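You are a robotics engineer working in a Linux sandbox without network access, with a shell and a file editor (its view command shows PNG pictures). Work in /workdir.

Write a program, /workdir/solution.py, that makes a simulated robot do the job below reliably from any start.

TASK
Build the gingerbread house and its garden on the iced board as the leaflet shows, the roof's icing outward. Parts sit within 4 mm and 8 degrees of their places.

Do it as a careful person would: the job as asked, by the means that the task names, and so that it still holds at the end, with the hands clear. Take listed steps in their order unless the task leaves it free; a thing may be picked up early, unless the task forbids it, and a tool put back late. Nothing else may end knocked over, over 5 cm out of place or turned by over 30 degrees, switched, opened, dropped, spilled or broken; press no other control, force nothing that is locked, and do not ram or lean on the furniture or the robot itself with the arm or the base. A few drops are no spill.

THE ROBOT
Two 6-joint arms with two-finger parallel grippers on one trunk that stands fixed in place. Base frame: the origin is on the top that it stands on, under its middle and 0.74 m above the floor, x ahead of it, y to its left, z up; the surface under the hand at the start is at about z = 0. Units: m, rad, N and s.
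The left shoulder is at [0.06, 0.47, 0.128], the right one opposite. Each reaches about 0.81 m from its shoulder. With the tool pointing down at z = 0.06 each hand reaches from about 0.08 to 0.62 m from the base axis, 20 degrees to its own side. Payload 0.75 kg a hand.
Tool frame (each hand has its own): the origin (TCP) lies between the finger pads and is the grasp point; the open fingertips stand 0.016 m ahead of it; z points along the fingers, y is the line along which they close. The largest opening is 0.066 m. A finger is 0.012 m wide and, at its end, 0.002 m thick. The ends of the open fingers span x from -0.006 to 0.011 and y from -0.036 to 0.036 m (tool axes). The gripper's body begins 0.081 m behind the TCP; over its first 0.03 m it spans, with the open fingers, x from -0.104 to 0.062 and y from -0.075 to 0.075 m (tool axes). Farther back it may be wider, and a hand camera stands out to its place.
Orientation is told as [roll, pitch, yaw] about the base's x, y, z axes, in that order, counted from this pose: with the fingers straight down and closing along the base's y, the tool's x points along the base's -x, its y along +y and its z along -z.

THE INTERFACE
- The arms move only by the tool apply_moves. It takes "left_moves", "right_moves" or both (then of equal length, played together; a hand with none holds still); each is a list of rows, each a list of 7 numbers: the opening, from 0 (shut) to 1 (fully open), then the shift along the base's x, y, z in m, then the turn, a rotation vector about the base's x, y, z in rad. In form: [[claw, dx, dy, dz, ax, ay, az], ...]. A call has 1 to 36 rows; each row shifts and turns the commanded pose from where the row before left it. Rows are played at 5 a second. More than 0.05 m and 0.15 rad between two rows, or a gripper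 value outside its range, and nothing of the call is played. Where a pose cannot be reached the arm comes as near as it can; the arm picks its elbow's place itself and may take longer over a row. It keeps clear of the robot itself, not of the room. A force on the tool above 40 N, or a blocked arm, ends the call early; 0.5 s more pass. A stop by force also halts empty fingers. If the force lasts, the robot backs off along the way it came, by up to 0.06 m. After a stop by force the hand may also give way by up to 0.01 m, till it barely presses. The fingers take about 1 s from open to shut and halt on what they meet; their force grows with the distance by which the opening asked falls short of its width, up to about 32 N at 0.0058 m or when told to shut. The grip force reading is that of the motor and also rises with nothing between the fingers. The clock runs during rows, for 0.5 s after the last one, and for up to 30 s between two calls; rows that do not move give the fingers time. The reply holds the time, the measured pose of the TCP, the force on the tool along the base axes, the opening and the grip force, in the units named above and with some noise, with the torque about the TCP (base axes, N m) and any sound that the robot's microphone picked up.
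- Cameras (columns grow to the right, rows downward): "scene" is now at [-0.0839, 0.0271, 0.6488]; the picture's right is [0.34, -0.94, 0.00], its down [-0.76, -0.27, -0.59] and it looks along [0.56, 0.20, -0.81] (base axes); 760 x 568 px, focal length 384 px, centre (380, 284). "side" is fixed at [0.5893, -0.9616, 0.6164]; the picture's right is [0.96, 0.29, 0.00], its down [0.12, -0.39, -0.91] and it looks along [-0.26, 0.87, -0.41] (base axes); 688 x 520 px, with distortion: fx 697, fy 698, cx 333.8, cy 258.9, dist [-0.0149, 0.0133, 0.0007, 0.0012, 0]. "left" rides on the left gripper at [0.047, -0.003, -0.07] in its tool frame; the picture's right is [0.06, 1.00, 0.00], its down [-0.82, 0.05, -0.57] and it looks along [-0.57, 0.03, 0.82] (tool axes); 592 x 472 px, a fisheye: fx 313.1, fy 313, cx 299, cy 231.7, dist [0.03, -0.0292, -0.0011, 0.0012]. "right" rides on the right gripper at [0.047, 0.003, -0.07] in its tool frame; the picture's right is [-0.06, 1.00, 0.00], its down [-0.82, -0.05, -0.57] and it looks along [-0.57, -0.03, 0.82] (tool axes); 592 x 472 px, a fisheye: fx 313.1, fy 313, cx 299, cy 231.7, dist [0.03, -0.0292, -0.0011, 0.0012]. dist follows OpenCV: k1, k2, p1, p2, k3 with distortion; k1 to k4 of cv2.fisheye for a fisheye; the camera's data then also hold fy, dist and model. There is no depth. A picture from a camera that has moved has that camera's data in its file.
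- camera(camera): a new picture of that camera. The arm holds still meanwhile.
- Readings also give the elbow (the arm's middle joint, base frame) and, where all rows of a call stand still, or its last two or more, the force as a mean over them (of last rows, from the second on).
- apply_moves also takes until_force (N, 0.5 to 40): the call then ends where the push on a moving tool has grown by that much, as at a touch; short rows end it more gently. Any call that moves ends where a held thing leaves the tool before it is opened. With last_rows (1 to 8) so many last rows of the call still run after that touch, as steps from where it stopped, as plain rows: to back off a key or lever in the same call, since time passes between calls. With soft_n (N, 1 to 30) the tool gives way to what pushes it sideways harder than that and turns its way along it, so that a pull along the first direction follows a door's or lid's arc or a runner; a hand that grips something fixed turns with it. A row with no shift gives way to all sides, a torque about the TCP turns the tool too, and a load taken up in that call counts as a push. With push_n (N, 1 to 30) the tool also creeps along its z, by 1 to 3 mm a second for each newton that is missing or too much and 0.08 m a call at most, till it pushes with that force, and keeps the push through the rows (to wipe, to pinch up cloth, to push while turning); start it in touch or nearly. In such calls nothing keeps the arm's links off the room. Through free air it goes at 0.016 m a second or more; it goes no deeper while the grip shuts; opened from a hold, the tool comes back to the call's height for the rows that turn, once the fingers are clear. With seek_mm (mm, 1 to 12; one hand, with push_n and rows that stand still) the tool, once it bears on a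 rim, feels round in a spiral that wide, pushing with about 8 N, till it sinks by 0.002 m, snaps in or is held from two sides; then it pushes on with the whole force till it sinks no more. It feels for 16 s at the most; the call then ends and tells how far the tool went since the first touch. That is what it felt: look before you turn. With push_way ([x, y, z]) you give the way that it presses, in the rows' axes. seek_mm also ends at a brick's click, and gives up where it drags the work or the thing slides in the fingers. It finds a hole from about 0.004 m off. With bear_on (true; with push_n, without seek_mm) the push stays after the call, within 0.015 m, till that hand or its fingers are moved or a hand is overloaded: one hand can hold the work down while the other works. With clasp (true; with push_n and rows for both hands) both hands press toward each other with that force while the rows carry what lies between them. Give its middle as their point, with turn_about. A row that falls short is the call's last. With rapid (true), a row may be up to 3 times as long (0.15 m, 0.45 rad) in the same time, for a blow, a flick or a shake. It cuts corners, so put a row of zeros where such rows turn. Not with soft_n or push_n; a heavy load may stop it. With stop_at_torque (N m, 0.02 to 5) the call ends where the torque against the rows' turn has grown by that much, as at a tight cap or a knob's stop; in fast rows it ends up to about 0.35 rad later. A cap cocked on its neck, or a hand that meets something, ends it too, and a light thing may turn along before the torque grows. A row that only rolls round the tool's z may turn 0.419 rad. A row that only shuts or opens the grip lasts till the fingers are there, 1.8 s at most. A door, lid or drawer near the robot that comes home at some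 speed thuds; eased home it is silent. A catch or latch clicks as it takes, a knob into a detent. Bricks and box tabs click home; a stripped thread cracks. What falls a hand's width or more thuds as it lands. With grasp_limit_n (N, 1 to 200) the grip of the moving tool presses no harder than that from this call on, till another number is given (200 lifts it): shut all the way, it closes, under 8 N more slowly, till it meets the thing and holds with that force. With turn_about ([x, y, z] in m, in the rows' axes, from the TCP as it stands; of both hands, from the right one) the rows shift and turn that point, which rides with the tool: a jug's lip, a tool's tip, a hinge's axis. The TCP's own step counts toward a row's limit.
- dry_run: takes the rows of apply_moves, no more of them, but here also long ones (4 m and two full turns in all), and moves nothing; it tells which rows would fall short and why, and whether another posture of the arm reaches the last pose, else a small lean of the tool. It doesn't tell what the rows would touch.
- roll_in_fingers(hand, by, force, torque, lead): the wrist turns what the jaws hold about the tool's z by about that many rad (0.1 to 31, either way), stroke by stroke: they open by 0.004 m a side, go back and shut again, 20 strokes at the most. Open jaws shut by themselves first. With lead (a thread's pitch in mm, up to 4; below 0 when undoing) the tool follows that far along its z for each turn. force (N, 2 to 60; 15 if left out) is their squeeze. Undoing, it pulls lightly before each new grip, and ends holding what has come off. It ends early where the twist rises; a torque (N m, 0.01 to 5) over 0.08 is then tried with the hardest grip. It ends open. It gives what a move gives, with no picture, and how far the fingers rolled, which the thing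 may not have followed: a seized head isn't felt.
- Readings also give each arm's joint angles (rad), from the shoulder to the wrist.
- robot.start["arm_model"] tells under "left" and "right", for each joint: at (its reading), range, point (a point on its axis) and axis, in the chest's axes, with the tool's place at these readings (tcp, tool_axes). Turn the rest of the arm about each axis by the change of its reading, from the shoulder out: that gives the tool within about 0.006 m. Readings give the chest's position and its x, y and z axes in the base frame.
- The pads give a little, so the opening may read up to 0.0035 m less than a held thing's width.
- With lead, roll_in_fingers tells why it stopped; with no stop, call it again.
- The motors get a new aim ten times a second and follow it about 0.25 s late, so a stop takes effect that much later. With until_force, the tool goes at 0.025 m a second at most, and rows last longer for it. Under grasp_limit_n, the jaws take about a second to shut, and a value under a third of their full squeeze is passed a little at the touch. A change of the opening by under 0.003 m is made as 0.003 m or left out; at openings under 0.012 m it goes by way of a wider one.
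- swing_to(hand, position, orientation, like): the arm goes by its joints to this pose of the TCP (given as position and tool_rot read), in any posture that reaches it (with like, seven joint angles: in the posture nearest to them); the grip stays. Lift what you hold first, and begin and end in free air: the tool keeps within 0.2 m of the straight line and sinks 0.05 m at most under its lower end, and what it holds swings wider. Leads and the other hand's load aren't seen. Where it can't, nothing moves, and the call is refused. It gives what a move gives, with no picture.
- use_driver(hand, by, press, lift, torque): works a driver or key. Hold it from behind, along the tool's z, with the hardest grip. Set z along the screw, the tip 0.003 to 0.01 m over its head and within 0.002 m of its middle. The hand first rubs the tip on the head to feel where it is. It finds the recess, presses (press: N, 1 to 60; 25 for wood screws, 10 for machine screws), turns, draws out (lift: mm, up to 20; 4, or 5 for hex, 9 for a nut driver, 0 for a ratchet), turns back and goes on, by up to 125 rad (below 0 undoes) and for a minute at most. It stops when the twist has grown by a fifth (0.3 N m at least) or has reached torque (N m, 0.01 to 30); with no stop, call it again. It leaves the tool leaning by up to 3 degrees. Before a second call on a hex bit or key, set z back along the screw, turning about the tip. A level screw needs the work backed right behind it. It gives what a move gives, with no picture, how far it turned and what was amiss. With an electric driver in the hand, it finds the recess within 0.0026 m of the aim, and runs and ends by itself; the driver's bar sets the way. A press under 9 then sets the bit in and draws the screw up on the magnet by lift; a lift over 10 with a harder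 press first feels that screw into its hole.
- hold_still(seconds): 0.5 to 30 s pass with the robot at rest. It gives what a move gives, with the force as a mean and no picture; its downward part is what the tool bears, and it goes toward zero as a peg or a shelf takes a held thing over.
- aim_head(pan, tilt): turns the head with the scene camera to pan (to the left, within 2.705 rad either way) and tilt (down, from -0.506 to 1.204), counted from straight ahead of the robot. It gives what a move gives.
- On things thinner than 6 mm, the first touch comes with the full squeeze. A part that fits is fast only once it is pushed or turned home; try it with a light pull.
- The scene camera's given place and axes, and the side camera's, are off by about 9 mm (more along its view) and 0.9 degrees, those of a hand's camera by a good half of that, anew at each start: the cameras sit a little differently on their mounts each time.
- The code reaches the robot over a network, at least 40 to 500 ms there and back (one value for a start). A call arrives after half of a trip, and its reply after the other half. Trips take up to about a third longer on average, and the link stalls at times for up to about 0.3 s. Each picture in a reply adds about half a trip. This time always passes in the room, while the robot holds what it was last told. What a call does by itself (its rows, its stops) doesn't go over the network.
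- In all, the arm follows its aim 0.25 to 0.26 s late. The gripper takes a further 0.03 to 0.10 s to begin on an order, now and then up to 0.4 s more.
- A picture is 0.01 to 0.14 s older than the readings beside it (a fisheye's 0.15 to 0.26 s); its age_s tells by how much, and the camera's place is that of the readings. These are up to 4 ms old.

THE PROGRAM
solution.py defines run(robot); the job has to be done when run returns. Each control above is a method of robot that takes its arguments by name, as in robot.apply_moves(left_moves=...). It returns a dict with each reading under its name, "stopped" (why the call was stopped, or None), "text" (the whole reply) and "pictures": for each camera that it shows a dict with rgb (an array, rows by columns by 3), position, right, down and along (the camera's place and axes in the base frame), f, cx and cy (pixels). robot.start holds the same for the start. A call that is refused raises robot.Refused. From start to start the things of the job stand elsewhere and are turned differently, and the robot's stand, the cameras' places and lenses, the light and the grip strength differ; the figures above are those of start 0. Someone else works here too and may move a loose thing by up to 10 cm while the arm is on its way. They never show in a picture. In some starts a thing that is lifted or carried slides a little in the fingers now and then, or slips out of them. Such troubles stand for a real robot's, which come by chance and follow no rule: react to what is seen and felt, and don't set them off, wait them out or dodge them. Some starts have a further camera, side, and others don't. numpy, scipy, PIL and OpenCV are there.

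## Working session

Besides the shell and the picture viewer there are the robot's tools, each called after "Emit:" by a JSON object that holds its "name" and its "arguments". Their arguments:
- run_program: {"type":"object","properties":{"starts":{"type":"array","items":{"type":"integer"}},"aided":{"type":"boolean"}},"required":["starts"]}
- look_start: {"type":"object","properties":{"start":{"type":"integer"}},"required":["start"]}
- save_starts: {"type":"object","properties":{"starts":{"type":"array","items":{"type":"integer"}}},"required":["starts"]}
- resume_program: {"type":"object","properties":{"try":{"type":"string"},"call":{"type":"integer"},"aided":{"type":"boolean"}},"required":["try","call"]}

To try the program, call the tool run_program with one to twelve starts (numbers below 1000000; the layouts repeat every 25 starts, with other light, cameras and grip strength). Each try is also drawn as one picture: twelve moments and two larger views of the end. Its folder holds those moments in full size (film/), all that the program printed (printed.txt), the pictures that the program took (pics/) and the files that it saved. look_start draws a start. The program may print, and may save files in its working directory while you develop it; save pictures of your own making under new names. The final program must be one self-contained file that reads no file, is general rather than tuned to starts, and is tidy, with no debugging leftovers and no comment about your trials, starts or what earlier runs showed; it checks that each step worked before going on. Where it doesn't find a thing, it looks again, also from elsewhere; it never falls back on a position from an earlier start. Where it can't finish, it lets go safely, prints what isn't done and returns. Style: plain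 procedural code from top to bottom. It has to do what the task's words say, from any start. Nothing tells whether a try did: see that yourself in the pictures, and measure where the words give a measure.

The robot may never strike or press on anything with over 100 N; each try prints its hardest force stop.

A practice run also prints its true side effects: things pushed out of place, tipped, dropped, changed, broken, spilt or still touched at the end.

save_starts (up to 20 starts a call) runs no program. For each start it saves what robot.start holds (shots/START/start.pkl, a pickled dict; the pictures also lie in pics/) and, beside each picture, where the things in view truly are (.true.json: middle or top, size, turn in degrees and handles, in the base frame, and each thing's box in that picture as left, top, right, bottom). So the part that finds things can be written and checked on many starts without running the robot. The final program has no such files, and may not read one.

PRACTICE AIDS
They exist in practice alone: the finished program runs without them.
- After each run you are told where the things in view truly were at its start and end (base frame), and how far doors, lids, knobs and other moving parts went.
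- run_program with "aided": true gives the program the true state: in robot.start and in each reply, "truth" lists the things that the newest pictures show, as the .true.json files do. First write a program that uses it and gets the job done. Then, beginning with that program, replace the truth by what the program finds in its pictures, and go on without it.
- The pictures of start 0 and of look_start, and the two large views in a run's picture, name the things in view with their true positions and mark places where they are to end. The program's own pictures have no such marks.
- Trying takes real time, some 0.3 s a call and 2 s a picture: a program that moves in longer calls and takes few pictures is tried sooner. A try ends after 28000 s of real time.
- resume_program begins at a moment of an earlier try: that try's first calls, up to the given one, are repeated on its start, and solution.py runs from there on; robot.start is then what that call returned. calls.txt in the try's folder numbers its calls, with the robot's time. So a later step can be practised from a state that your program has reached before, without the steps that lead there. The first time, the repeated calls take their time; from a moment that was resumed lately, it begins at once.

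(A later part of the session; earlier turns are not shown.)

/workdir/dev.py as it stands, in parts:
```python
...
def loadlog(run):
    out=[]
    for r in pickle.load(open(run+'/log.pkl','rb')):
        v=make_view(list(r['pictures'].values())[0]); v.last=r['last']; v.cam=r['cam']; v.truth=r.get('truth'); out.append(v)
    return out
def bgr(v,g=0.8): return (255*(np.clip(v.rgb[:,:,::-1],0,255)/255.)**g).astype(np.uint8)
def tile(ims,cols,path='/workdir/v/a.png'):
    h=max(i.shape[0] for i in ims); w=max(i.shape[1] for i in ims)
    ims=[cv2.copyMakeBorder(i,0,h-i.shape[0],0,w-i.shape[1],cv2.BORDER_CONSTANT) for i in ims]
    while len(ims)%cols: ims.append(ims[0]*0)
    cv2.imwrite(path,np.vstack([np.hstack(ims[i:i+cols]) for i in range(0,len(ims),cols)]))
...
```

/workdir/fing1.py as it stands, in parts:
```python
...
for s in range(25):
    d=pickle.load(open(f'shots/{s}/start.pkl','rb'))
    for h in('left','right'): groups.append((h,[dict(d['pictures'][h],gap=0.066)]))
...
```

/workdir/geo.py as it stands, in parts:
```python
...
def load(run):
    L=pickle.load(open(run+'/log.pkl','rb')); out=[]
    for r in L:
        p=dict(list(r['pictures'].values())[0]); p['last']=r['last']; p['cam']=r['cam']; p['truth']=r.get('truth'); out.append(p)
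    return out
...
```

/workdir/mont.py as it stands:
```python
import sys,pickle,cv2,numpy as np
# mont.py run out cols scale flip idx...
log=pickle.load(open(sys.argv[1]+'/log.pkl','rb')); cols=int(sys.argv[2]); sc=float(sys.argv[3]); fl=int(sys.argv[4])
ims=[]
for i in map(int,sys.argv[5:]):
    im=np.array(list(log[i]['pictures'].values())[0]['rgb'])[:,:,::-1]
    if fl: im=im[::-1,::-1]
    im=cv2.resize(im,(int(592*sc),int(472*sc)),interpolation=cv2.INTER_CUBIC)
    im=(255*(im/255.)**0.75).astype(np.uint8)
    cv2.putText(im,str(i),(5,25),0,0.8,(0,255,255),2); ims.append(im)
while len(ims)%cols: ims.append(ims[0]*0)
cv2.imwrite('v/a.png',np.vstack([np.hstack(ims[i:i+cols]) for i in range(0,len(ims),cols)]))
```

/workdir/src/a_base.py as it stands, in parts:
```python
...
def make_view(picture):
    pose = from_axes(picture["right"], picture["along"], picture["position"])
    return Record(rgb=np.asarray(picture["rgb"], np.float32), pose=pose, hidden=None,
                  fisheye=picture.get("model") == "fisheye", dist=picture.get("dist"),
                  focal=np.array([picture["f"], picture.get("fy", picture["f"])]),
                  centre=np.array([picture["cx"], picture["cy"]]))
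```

View /workdir/v/a.png

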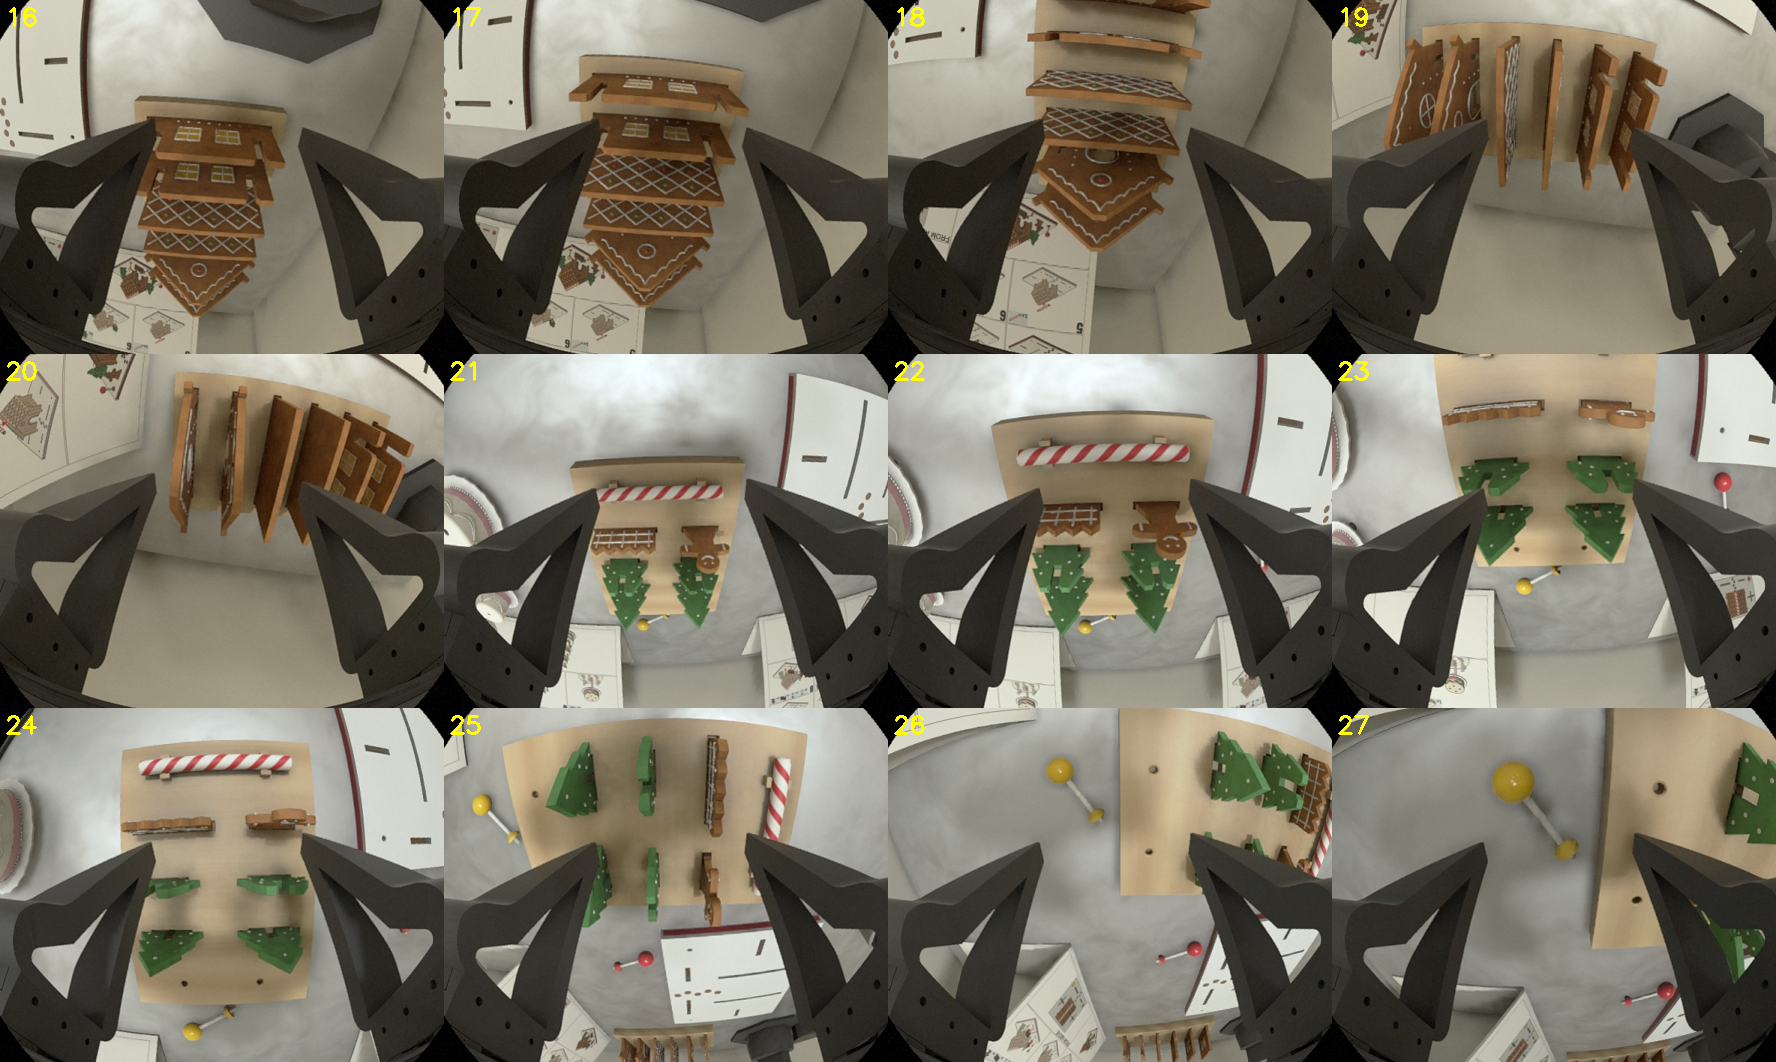

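```bash
cd /workdir && python -c "
import json,pickle
for t in json.load(open('shots/0/pics/000_scene.true.json'))['things']: print(t)
d=pickle.load(open('shots/0/start.pkl','rb')); print(d.keys()); print({k:(v if k!='rgb' else v.shape) for k,v in d['pictures']['left'].items()})
"; python mont.py runs/005_start0 3 1.0 1 0 2 3 4 5 6; cat runs/008_start1/calls.txt | head -8; ls runs/008_start1
```

```text
{'name': 'iced house board', 'centre': [0.227, 0.148, 0.008], 'size': [0.28, 0.21, 0.016], 'yaw': 93.0, 'tilt': 0, 'foot_top_z': [0.0, 0.016], 'box': [274, 284, 453, 424]}
{'name': 'gingerbread side wall', 'centre': [0.245, 0.432, 0.048], 'size': [0.124, 0.006, 0.08], 'yaw': -83.0, 'tilt': 0, 'foot_top_z': [0.008, 0.088], 'box': [197, 265, 269, 300]}
{'name': 'gingerbread roof panel', 'centre': [0.325, 0.442, 0.05], 'size': [0.124, 0.006, 0.084], 'yaw': -83.0, 'tilt': 0, 'foot_top_z': [0.008, 0.092], 'box': [216, 234, 283, 270]}
{'name': 'gingerbread door gable', 'centre': [0.404, 0.452, 0.07], 'size': [0.142, 0.006, 0.123], 'yaw': -83.0, 'tilt': 0, 'foot_top_z': [0.008, 0.131], 'box': [232, 197, 295, 243]}
{'name': 'lower tree half', 'centre': [0.341, -0.083, 0.042], 'size': [0.056, 0.006, 0.058], 'yaw': -91.0, 'tilt': 0, 'foot_top_z': [0.013, 0.071], 'box': [490, 312, 521, 333]}
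{'name': 'pointed tree half', 'centre': [0.386, -0.083, 0.051], 'size': [0.056, 0.006, 0.076], 'yaw': -91.0, 'tilt': 0, 'foot_top_z': [0.013, 0.089], 'box': [493, 290, 522, 316]}
{'name': 'gingerbread side wall', 'centre': [0.285, 0.437, 0.048], 'size': [0.124, 0.006, 0.08], 'yaw': -83.0, 'tilt': 0, 'foot_top_z': [0.008, 0.088], 'box': [208, 250, 276, 285]}
{'name': 'gingerbread roof panel', 'centre': [0.364, 0.447, 0.05], 'size': [0.124, 0.006, 0.084], 'yaw': -83.0, 'tilt': 0, 'foot_top_z': [0.008, 0.092], 'box': [225, 220, 290, 256]}
{'name': 'gingerbread window gable', 'centre': [0.444, 0.458, 0.07], 'size': [0.142, 0.006, 0.123], 'yaw': -83.0, 'tilt': 0, 'foot_top_z': [0.008, 0.131], 'box': [240, 185, 302, 230]}
{'name': 'lower tree half', 'centre': [0.34, -0.167, 0.042], 'size': [0.056, 0.006, 0.058], 'yaw': -91.0, 'tilt': 0, 'foot_top_z': [0.013, 0.071], 'box': [535, 327, 568, 348]}
{'name': 'pointed tree half', 'centre': [0.385, -0.167, 0.051], 'size': [0.056, 0.006, 0.076], 'yaw': -91.0, 'tilt': 0, 'foot_top_z': [0.013, 0.089], 'box': [536, 303, 569, 329]}
{'name': 'gingerbread man', 'centre': [0.296, -0.08, 0.047], 'size': [0.049, 0.006, 0.07], 'yaw': -91.0, 'tilt': 0, 'foot_top_z': [0.013, 0.082], 'box': [488, 331, 518, 355]}
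{'name': 'gingerbread fence', 'centre': [0.295, -0.16, 0.034], 'size': [0.065, 0.006, 0.043], 'yaw': -91.0, 'tilt': 0, 'foot_top_z': [0.013, 0.056], 'box': [524, 349, 569, 371]}
{'name': 'lollipop', 'centre': [0.382, 0.071, 0.009], 'size': [0.022, 0.021, 0.068], 'yaw': 118.0, 'tilt': 87, 'foot_top_z': [-0.008, 0.026], 'box': [423, 282, 438, 308]}
{'name': 'lollipop', 'centre': [0.494, -0.142, 0.009], 'size': [0.022, 0.021, 0.068], 'yaw': 35.0, 'tilt': 87, 'foot_top_z': [-0.008, 0.026], 'box': [526, 274, 557, 288]}
{'name': 'striped candy stick', 'centre': [0.246, -0.124, 0.03], 'size': [0.12, 0.012, 0.012], 'yaw': -91.0, 'tilt': 0, 'foot_top_z': [0.024, 0.036], 'box': [485, 365, 558, 395]}
dict_keys(['stopped', 'text', 'time', 'left_position', 'left_tool_rot', 'left_ft_force', 'left_wrist_torque', 'left_finger_gap', 'left_grip_force', 'left_joint angles', 'left_elbow', 'right_position', 'right_tool_rot', 'right_ft_force', 'right_wrist_torque', 'right_finger_gap', 'right_grip_force', 'right_joint angles', 'right_elbow', 'chest position', 'chest axes', 'head pan, tilt', 'pictures', 'arm_model'])
{'position': array([0.3074, 0.2911, 0.2843]), 'right': array([-0.0586,  0.9982,  0.008 ]), 'down': array([0.8242, 0.0438, 0.5647]), 'along': array([ 0.5633,  0.0397, -0.8253]), 'f': 313.1, 'cx': 299.0, 'cy': 231.7, 'fy': 313.0, 'dist': array([ 0.03  , -0.0292, -0.0011,  0.0012]), 'model': 'fisheye', 'age_s': 0.179, 'rgb': (472, 592, 3)}
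1 2.5 s apply_moves
2 6.4 s apply_moves
3 9.5 s apply_moves
4 11.1 s apply_moves
5 12.2 s apply_moves
6 13.2 s apply_moves
7 13.5 s camera
8 15.1 s apply_moves
calls.txt
film
film.png
log.pkl
pics
printed.txt
solution.py
```

View /workdir/v/a.png

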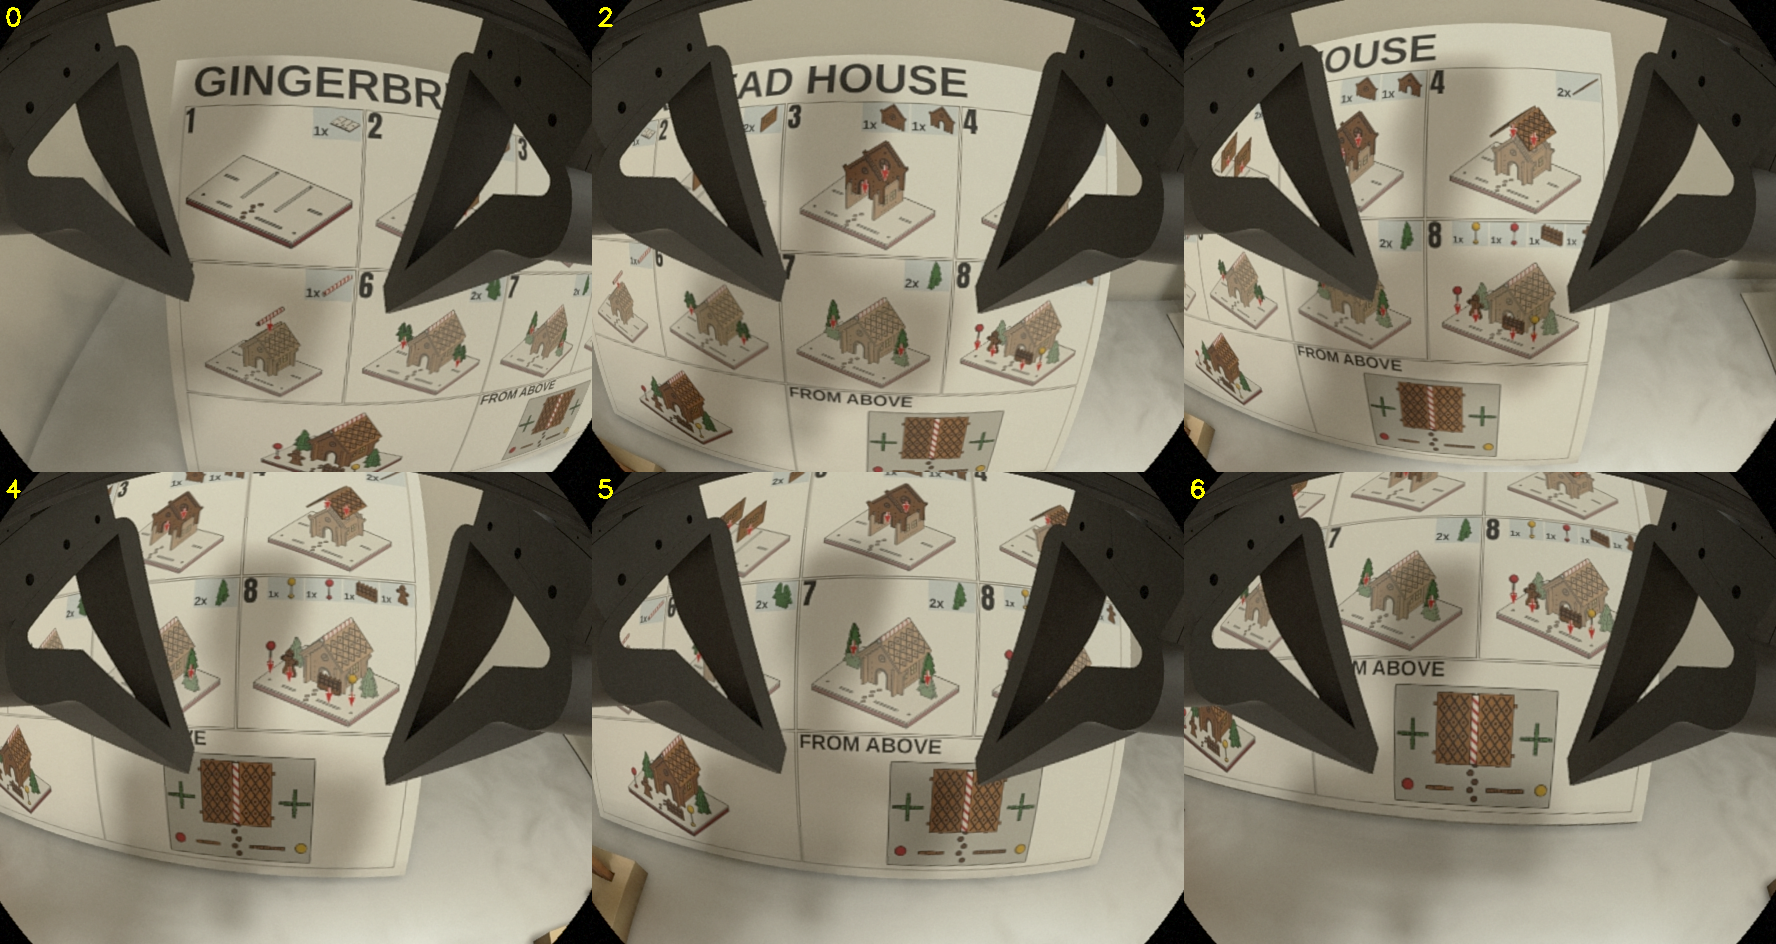

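```bash
cd /workdir && cat > t1.py <<'E'
from dev import *
ims=[]
for s in range(25):
    d=pickle.load(open(f'shots/{s}/start.pkl','rb')); p=d['pictures']['scene']; v=make_view(p)
    im=cv2.resize(bgr(v,1),(380,284),interpolation=cv2.INTER_AREA); cv2.putText(im,str(s),(5,25),0,0.8,(0,255,255),2); ims.append(im)
    print(s,v.pose[:3,3],v.pose[:3,2],p['f'],v.rgb.shape,p.get('dist'),d['head pan, tilt'],'side' in d['pictures'], np.round(d['left_position'],2),np.round(d['right_position'],2))
tile(ims,5)
E
python t1.py; python mont.py runs/007_start2 3 1.0 0 0 1 2 3 4 5; cp v/a.png v/b.png; python t1.py >/dev/null
```

```text
0 [-0.08  0.03  0.65] [ 0.56  0.2  -0.81] 384.2 (568, 760, 3) None [0.342, 0.941] True [0.35 0.3  0.21] [ 0.29 -0.04  0.26]Traceback (most recent call last):
  File "/workdir/t1.py", line 6, in <module>
    print(s,v.pose[:3,3],v.pose[:3,2],p['f'],v.rgb.shape,p.get('dist'),d['head pan, tilt'],'side' in d['pictures'], np.round(d['left_position'],2),np.round(d['right_position'],2))
                                                                       ~^^^^^^^^^^^^^^^^^^
KeyError: 'head pan, tilt'
Traceback (most recent call last):
  File "/workdir/t1.py", line 6, in <module>
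    print(s,v.pose[:3,3],v.pose[:3,2],p['f'],v.rgb.shape,p.get('dist'),d['head pan, tilt'],'side' in d['pictures'], np.round(d['left_position'],2),np.round(d['right_position'],2))
                                                                       ~^^^^^^^^^^^^^^^^^^
KeyError: 'head pan, tilt'
```

View /workdir/v/a.png

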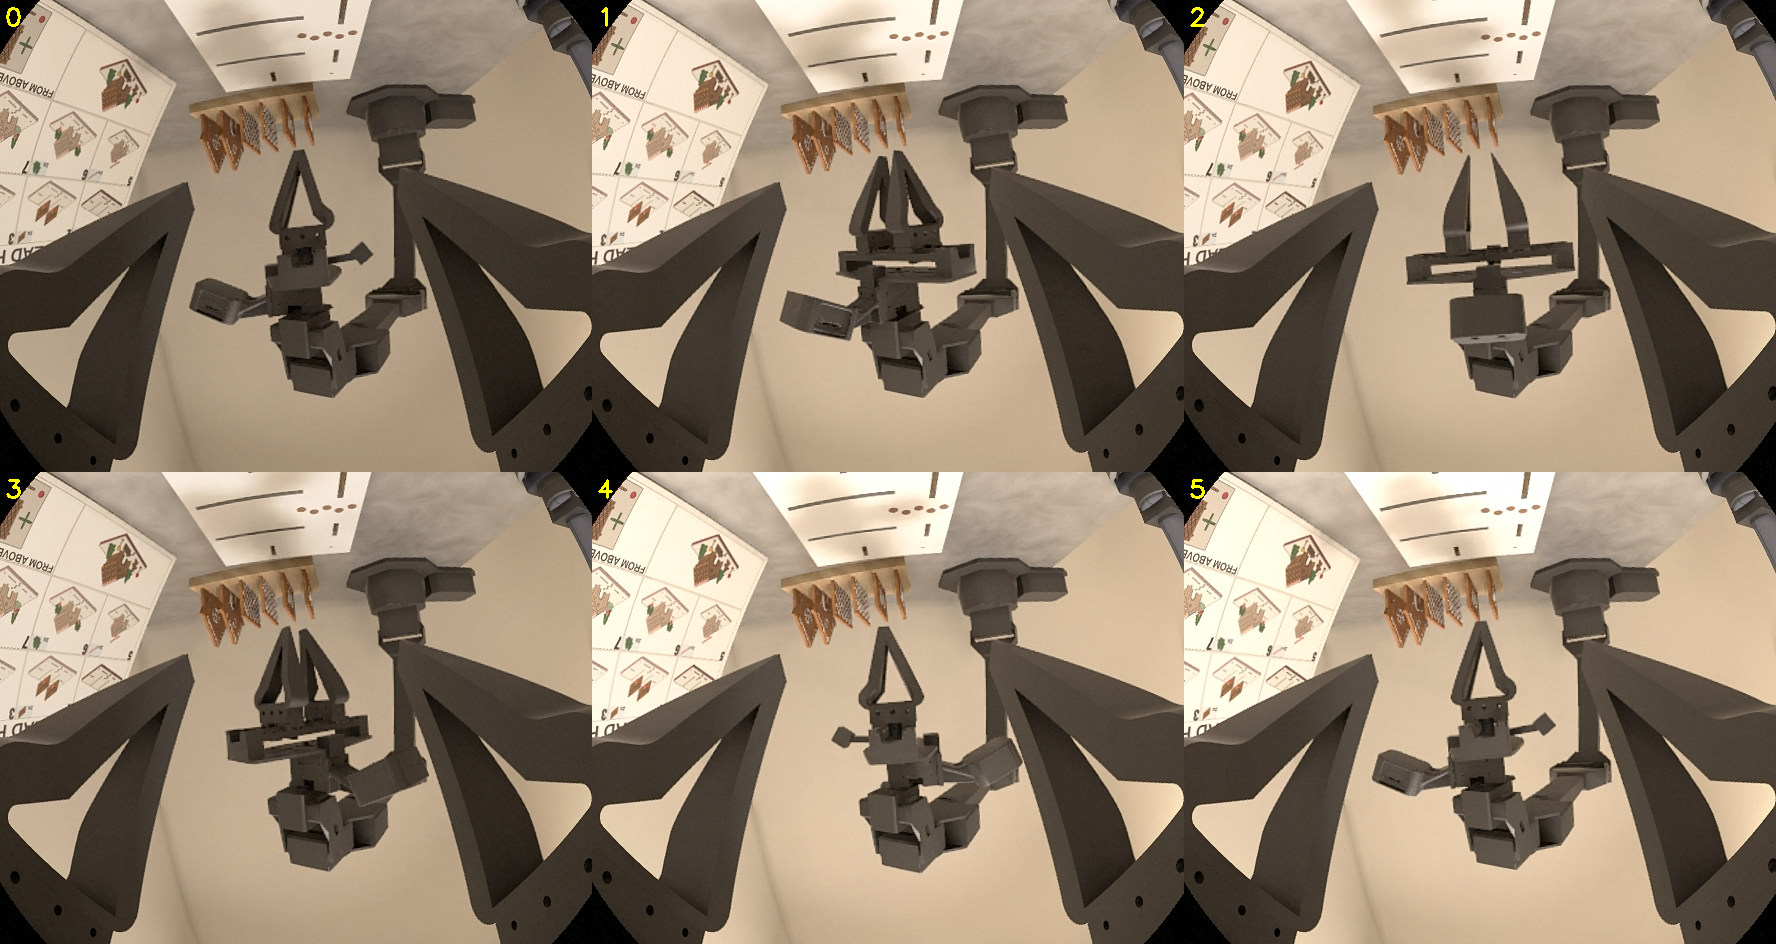

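View /workdir/v/b.png

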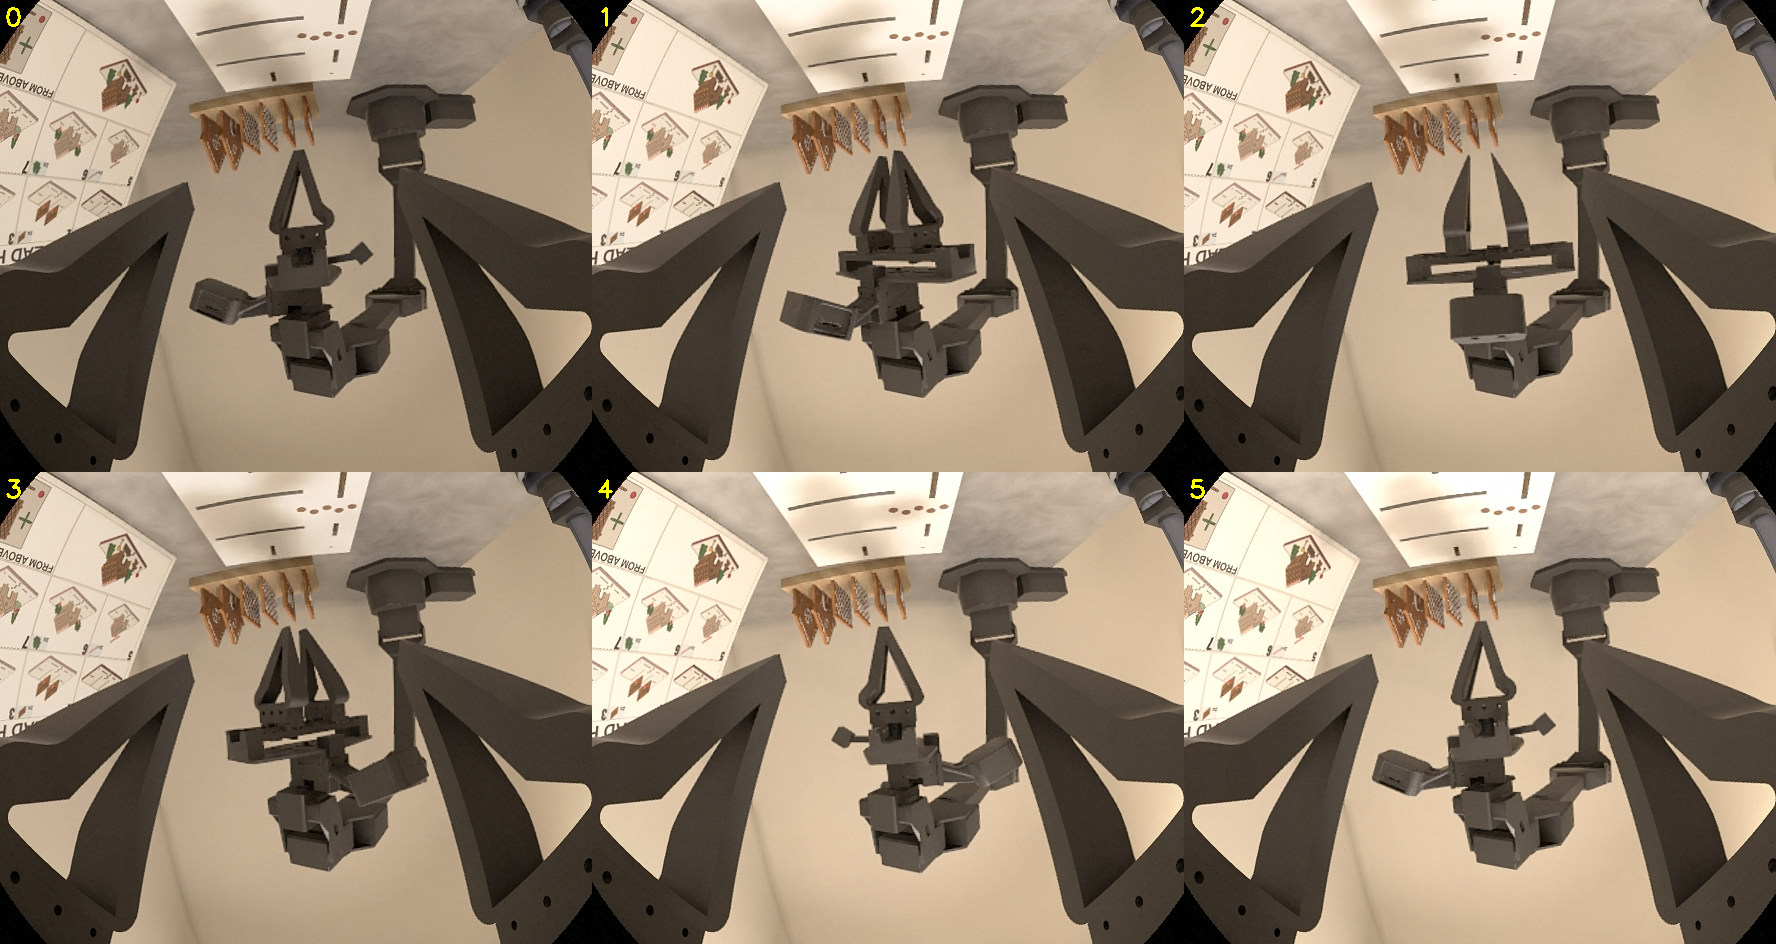

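```bash
cd /workdir && sed -i "s/d\['head pan, tilt'\]/d.get('head pan, tilt')/" t1.py && python t1.py
```

```text
0 [-0.08  0.03  0.65] [ 0.56  0.2  -0.81] 384.2 (568, 760, 3) None [0.342, 0.941] True [0.35 0.3  0.21] [ 0.29 -0.04  0.26]
1 [ 0.62 -1.15  1.11] [-0.26  0.75 -0.61] 780.3 (568, 760, 3) None None True [0.33 0.32 0.31] [ 0.29 -0.01  0.21]
2 [ 0.54 -0.27  0.88] [-0.34  0.39 -0.85] 599.8 (568, 760, 3) None None True [0.33 0.35 0.29] [ 0.29 -0.01  0.21]
3 [ 0.44 -0.47  0.74] [-0.25  0.64 -0.73] 577.1 (568, 760, 3) None None True [0.29 0.3  0.31] [ 0.35 -0.05  0.21]
4 [-0.14 -0.45  0.61] [ 0.47  0.69 -0.56] 660.4 (568, 760, 3) None None True [0.33 0.26 0.26] [ 0.35 -0.04  0.21]
5 [-0.05 -1.48  1.53] [ 0.16  0.74 -0.65] 780.3 (568, 760, 3) None None True [0.27 0.23 0.33] [ 0.35 -0.07  0.21]
6 [-0.28 -0.6   0.72] [ 0.48  0.68 -0.55] 780.3 (568, 760, 3) None None True [0.34 0.37 0.3 ] [ 0.4  -0.47  0.2 ]
7 [ 0.43 -0.43  0.77] [-0.26  0.6  -0.76] 562.0 (568, 760, 3) None None True [0.3  0.29 0.33] [ 0.35 -0.03  0.21]
8 [-0.49 -0.47  1.48] [ 0.46  0.37 -0.81] 780.3 (568, 760, 3) None None True [0.36 0.45 0.23] [ 0.29 -0.01  0.21]
9 [ 0.6  -0.35  0.81] [-0.38  0.48 -0.79] 574.8 (568, 760, 3) None None True [0.3  0.29 0.33] [ 0.35 -0.03  0.21]
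10 [ 0.54 -0.35  0.94] [-0.32  0.37 -0.87] 510.3 (568, 760, 3) None None True [0.32 0.27 0.27] [ 0.35 -0.05  0.21]
11 [-0.15 -0.55  0.87] [ 0.48  0.54 -0.69] 662.2 (568, 760, 3) None None True [0.26 0.38 0.34] [ 0.4  -0.47  0.2 ]
12 [-0.39 -0.57  0.89] [ 0.55  0.54 -0.63] 780.3 (568, 760, 3) None None True [0.31 0.28 0.32] [ 0.34 -0.09  0.21]
13 [-0.23 -0.62  0.77] [ 0.53  0.59 -0.6 ] 647.8 (568, 760, 3) None None True [0.3  0.29 0.34] [ 0.4  -0.47  0.2 ]
14 [ 0.56 -0.26  0.86] [-0.35  0.4  -0.84] 581.3 (568, 760, 3) None None True [0.31 0.28 0.31] [ 0.29 -0.    0.21]
15 [-0.72 -0.93  0.95] [ 0.64  0.59 -0.49] 780.3 (568, 760, 3) None None True [0.27 0.23 0.33] [ 0.35 -0.03  0.21]
16 [ 0.54 -0.27  0.89] [-0.31  0.44 -0.84] 518.4 (568, 760, 3) None None True [0.4  0.42 0.25] [0.29 0.   0.21]
17 [-0.12 -0.71  1.2 ] [ 0.34  0.53 -0.78] 780.3 (568, 760, 3) None None True [0.35 0.35 0.29] [ 0.4  -0.47  0.2 ]
18 [-0.17 -0.41  0.93] [ 0.41  0.49 -0.77] 780.3 (568, 760, 3) None None True [0.31 0.29 0.32] [ 0.4  -0.47  0.2 ]
19 [ 0.35 -0.72  1.08] [-0.09  0.64 -0.76] 757.5 (568, 760, 3) None None True [0.33 0.26 0.29] [ 0.29 -0.01  0.21]
20 [ 0.59 -0.23  0.85] [-0.41  0.4  -0.82] 614.8 (568, 760, 3) None None True [0.29 0.3  0.33] [0.29 0.01 0.21]
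21 [ 0.45 -0.48  0.66] [-0.29  0.71 -0.64] 651.6 (568, 760, 3) None None True [0.37 0.39 0.28] [ 0.29 -0.    0.21]
22 [-0.24 -0.6   0.74] [ 0.48  0.69 -0.54] 780.3 (568, 760, 3) None None True [0.35 0.47 0.24] [ 0.4  -0.47  0.2 ]
23 [-0.16 -0.23  0.84] [ 0.42  0.39 -0.82] 668.2 (568, 760, 3) None None True [0.35 0.37 0.27] [0.29 0.01 0.21]
24 [-0.07 -0.47  0.97] [ 0.3   0.56 -0.77] 780.3 (568, 760, 3) None None True [0.3  0.34 0.32] [ 0.4  -0.47  0.2 ]
```

View /workdir/v/a.png

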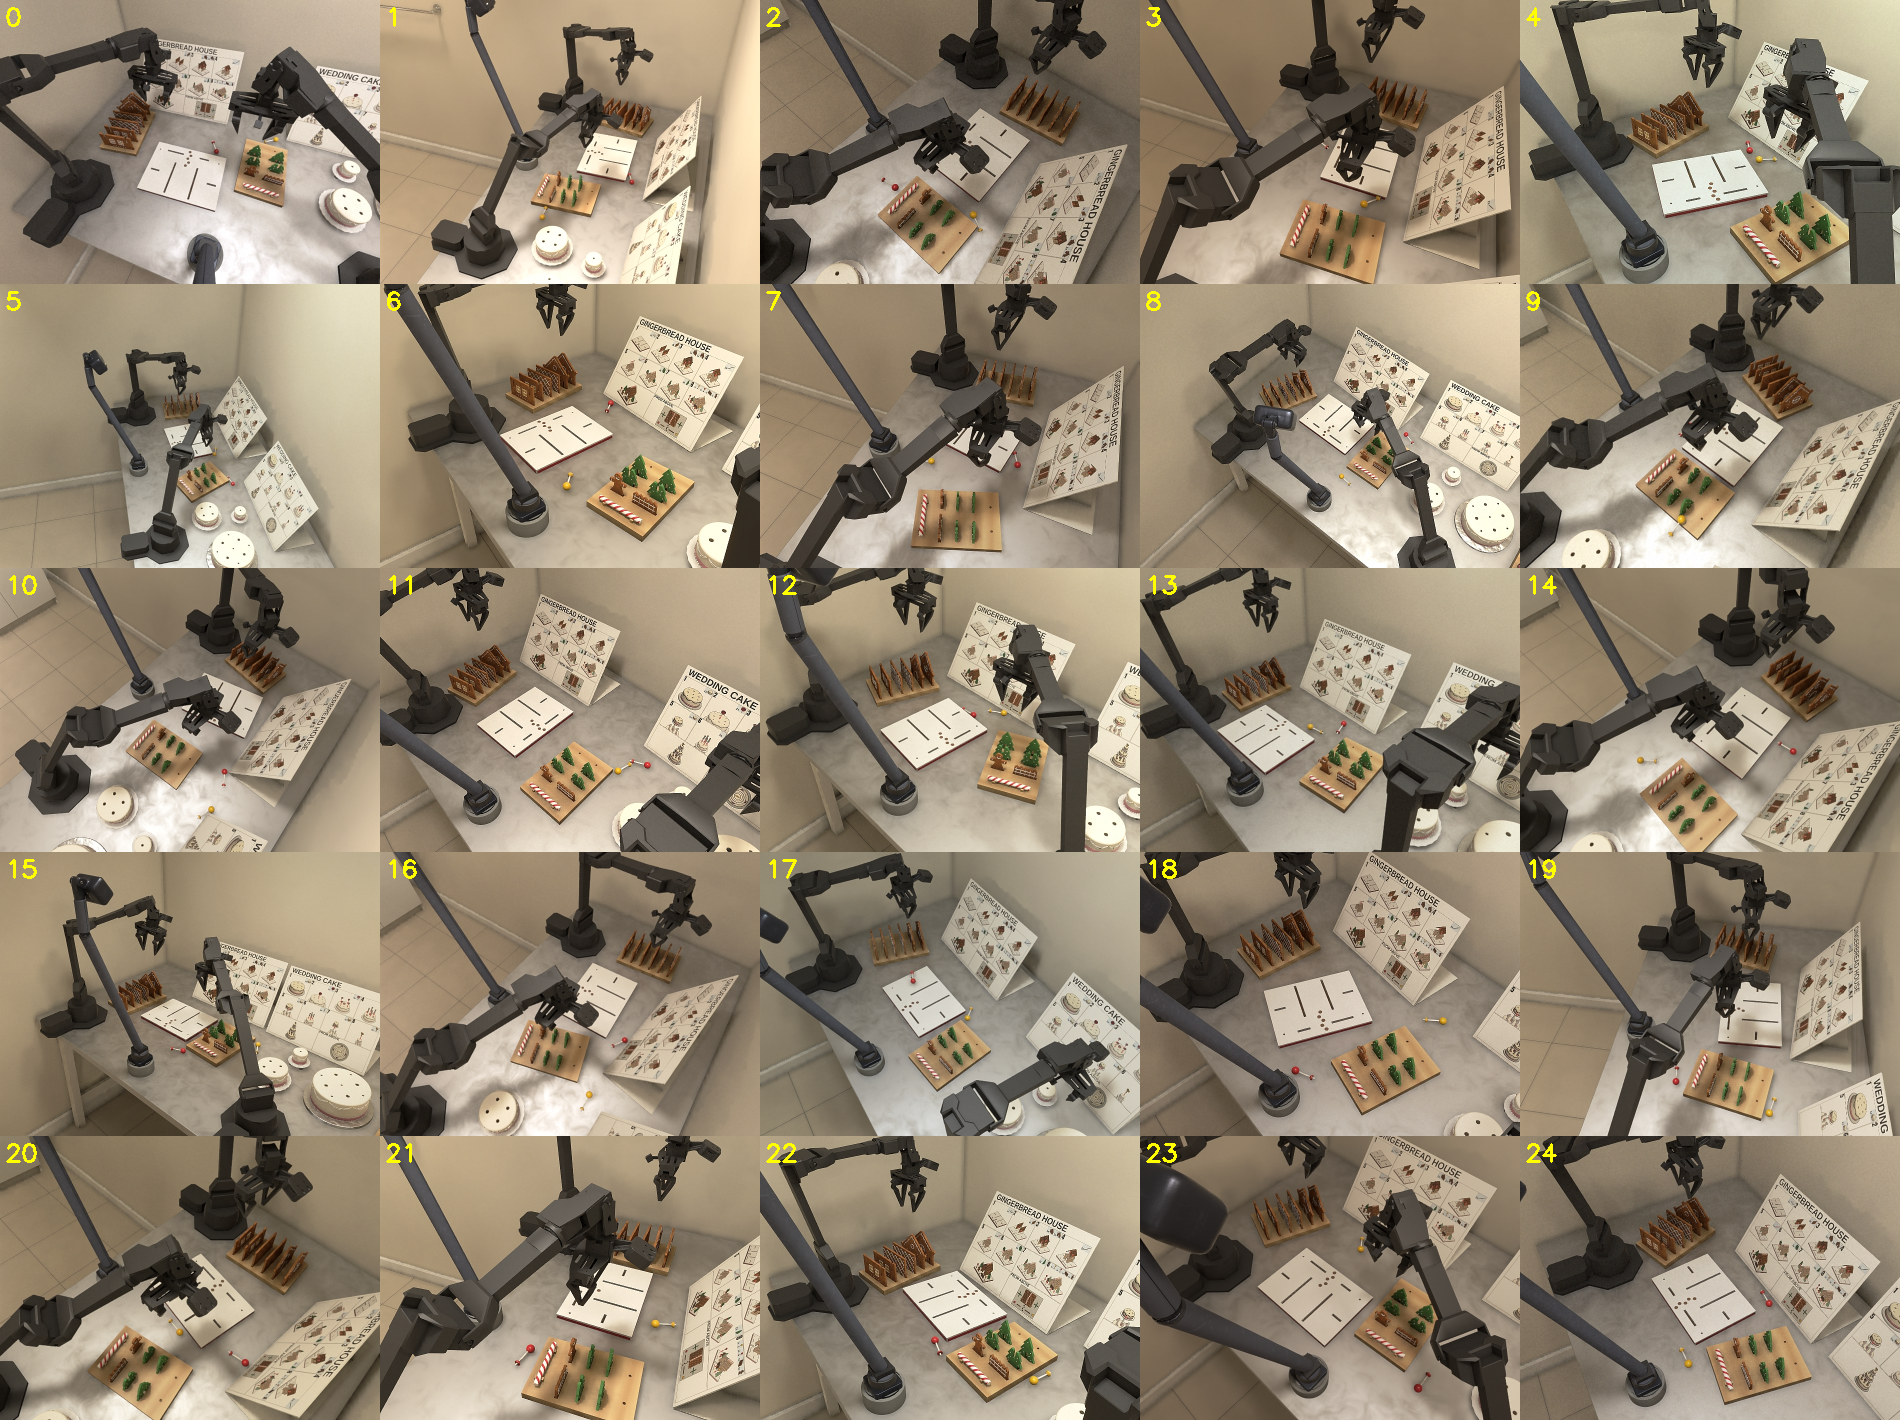

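```bash
cd /workdir && cat > t1.py <<'E'
from dev import *
L=loadlog('runs/005_start0')
def crop(i,x0,y0,w,h,k,flip=0):
    im=cv2.resize(bgr(L[i])[y0:y0+h,x0:x0+w],None,fx=k,fy=k,interpolation=cv2.INTER_CUBIC)
    for x in range(-(-x0//20)*20,x0+w,20): cv2.putText(im,str(x),(int((x-x0+.5)*k),12),0,0.4,(255,0,0),1); im[:18,int((x-x0+.5)*k)]=(255,0,0)
    for y in range(-(-y0//20)*20,y0+h,20): cv2.putText(im,str(y),(0,int((y-y0+.5)*k)),0,0.4,(255,0,0),1); im[int((y-y0+.5)*k),:18]=(255,0,0)
    return im
tile([crop(22,130,60,310,330,3),crop(21,160,125,250,260,3.75)],2)
E
python t1.py
```

```text
(no output)
```

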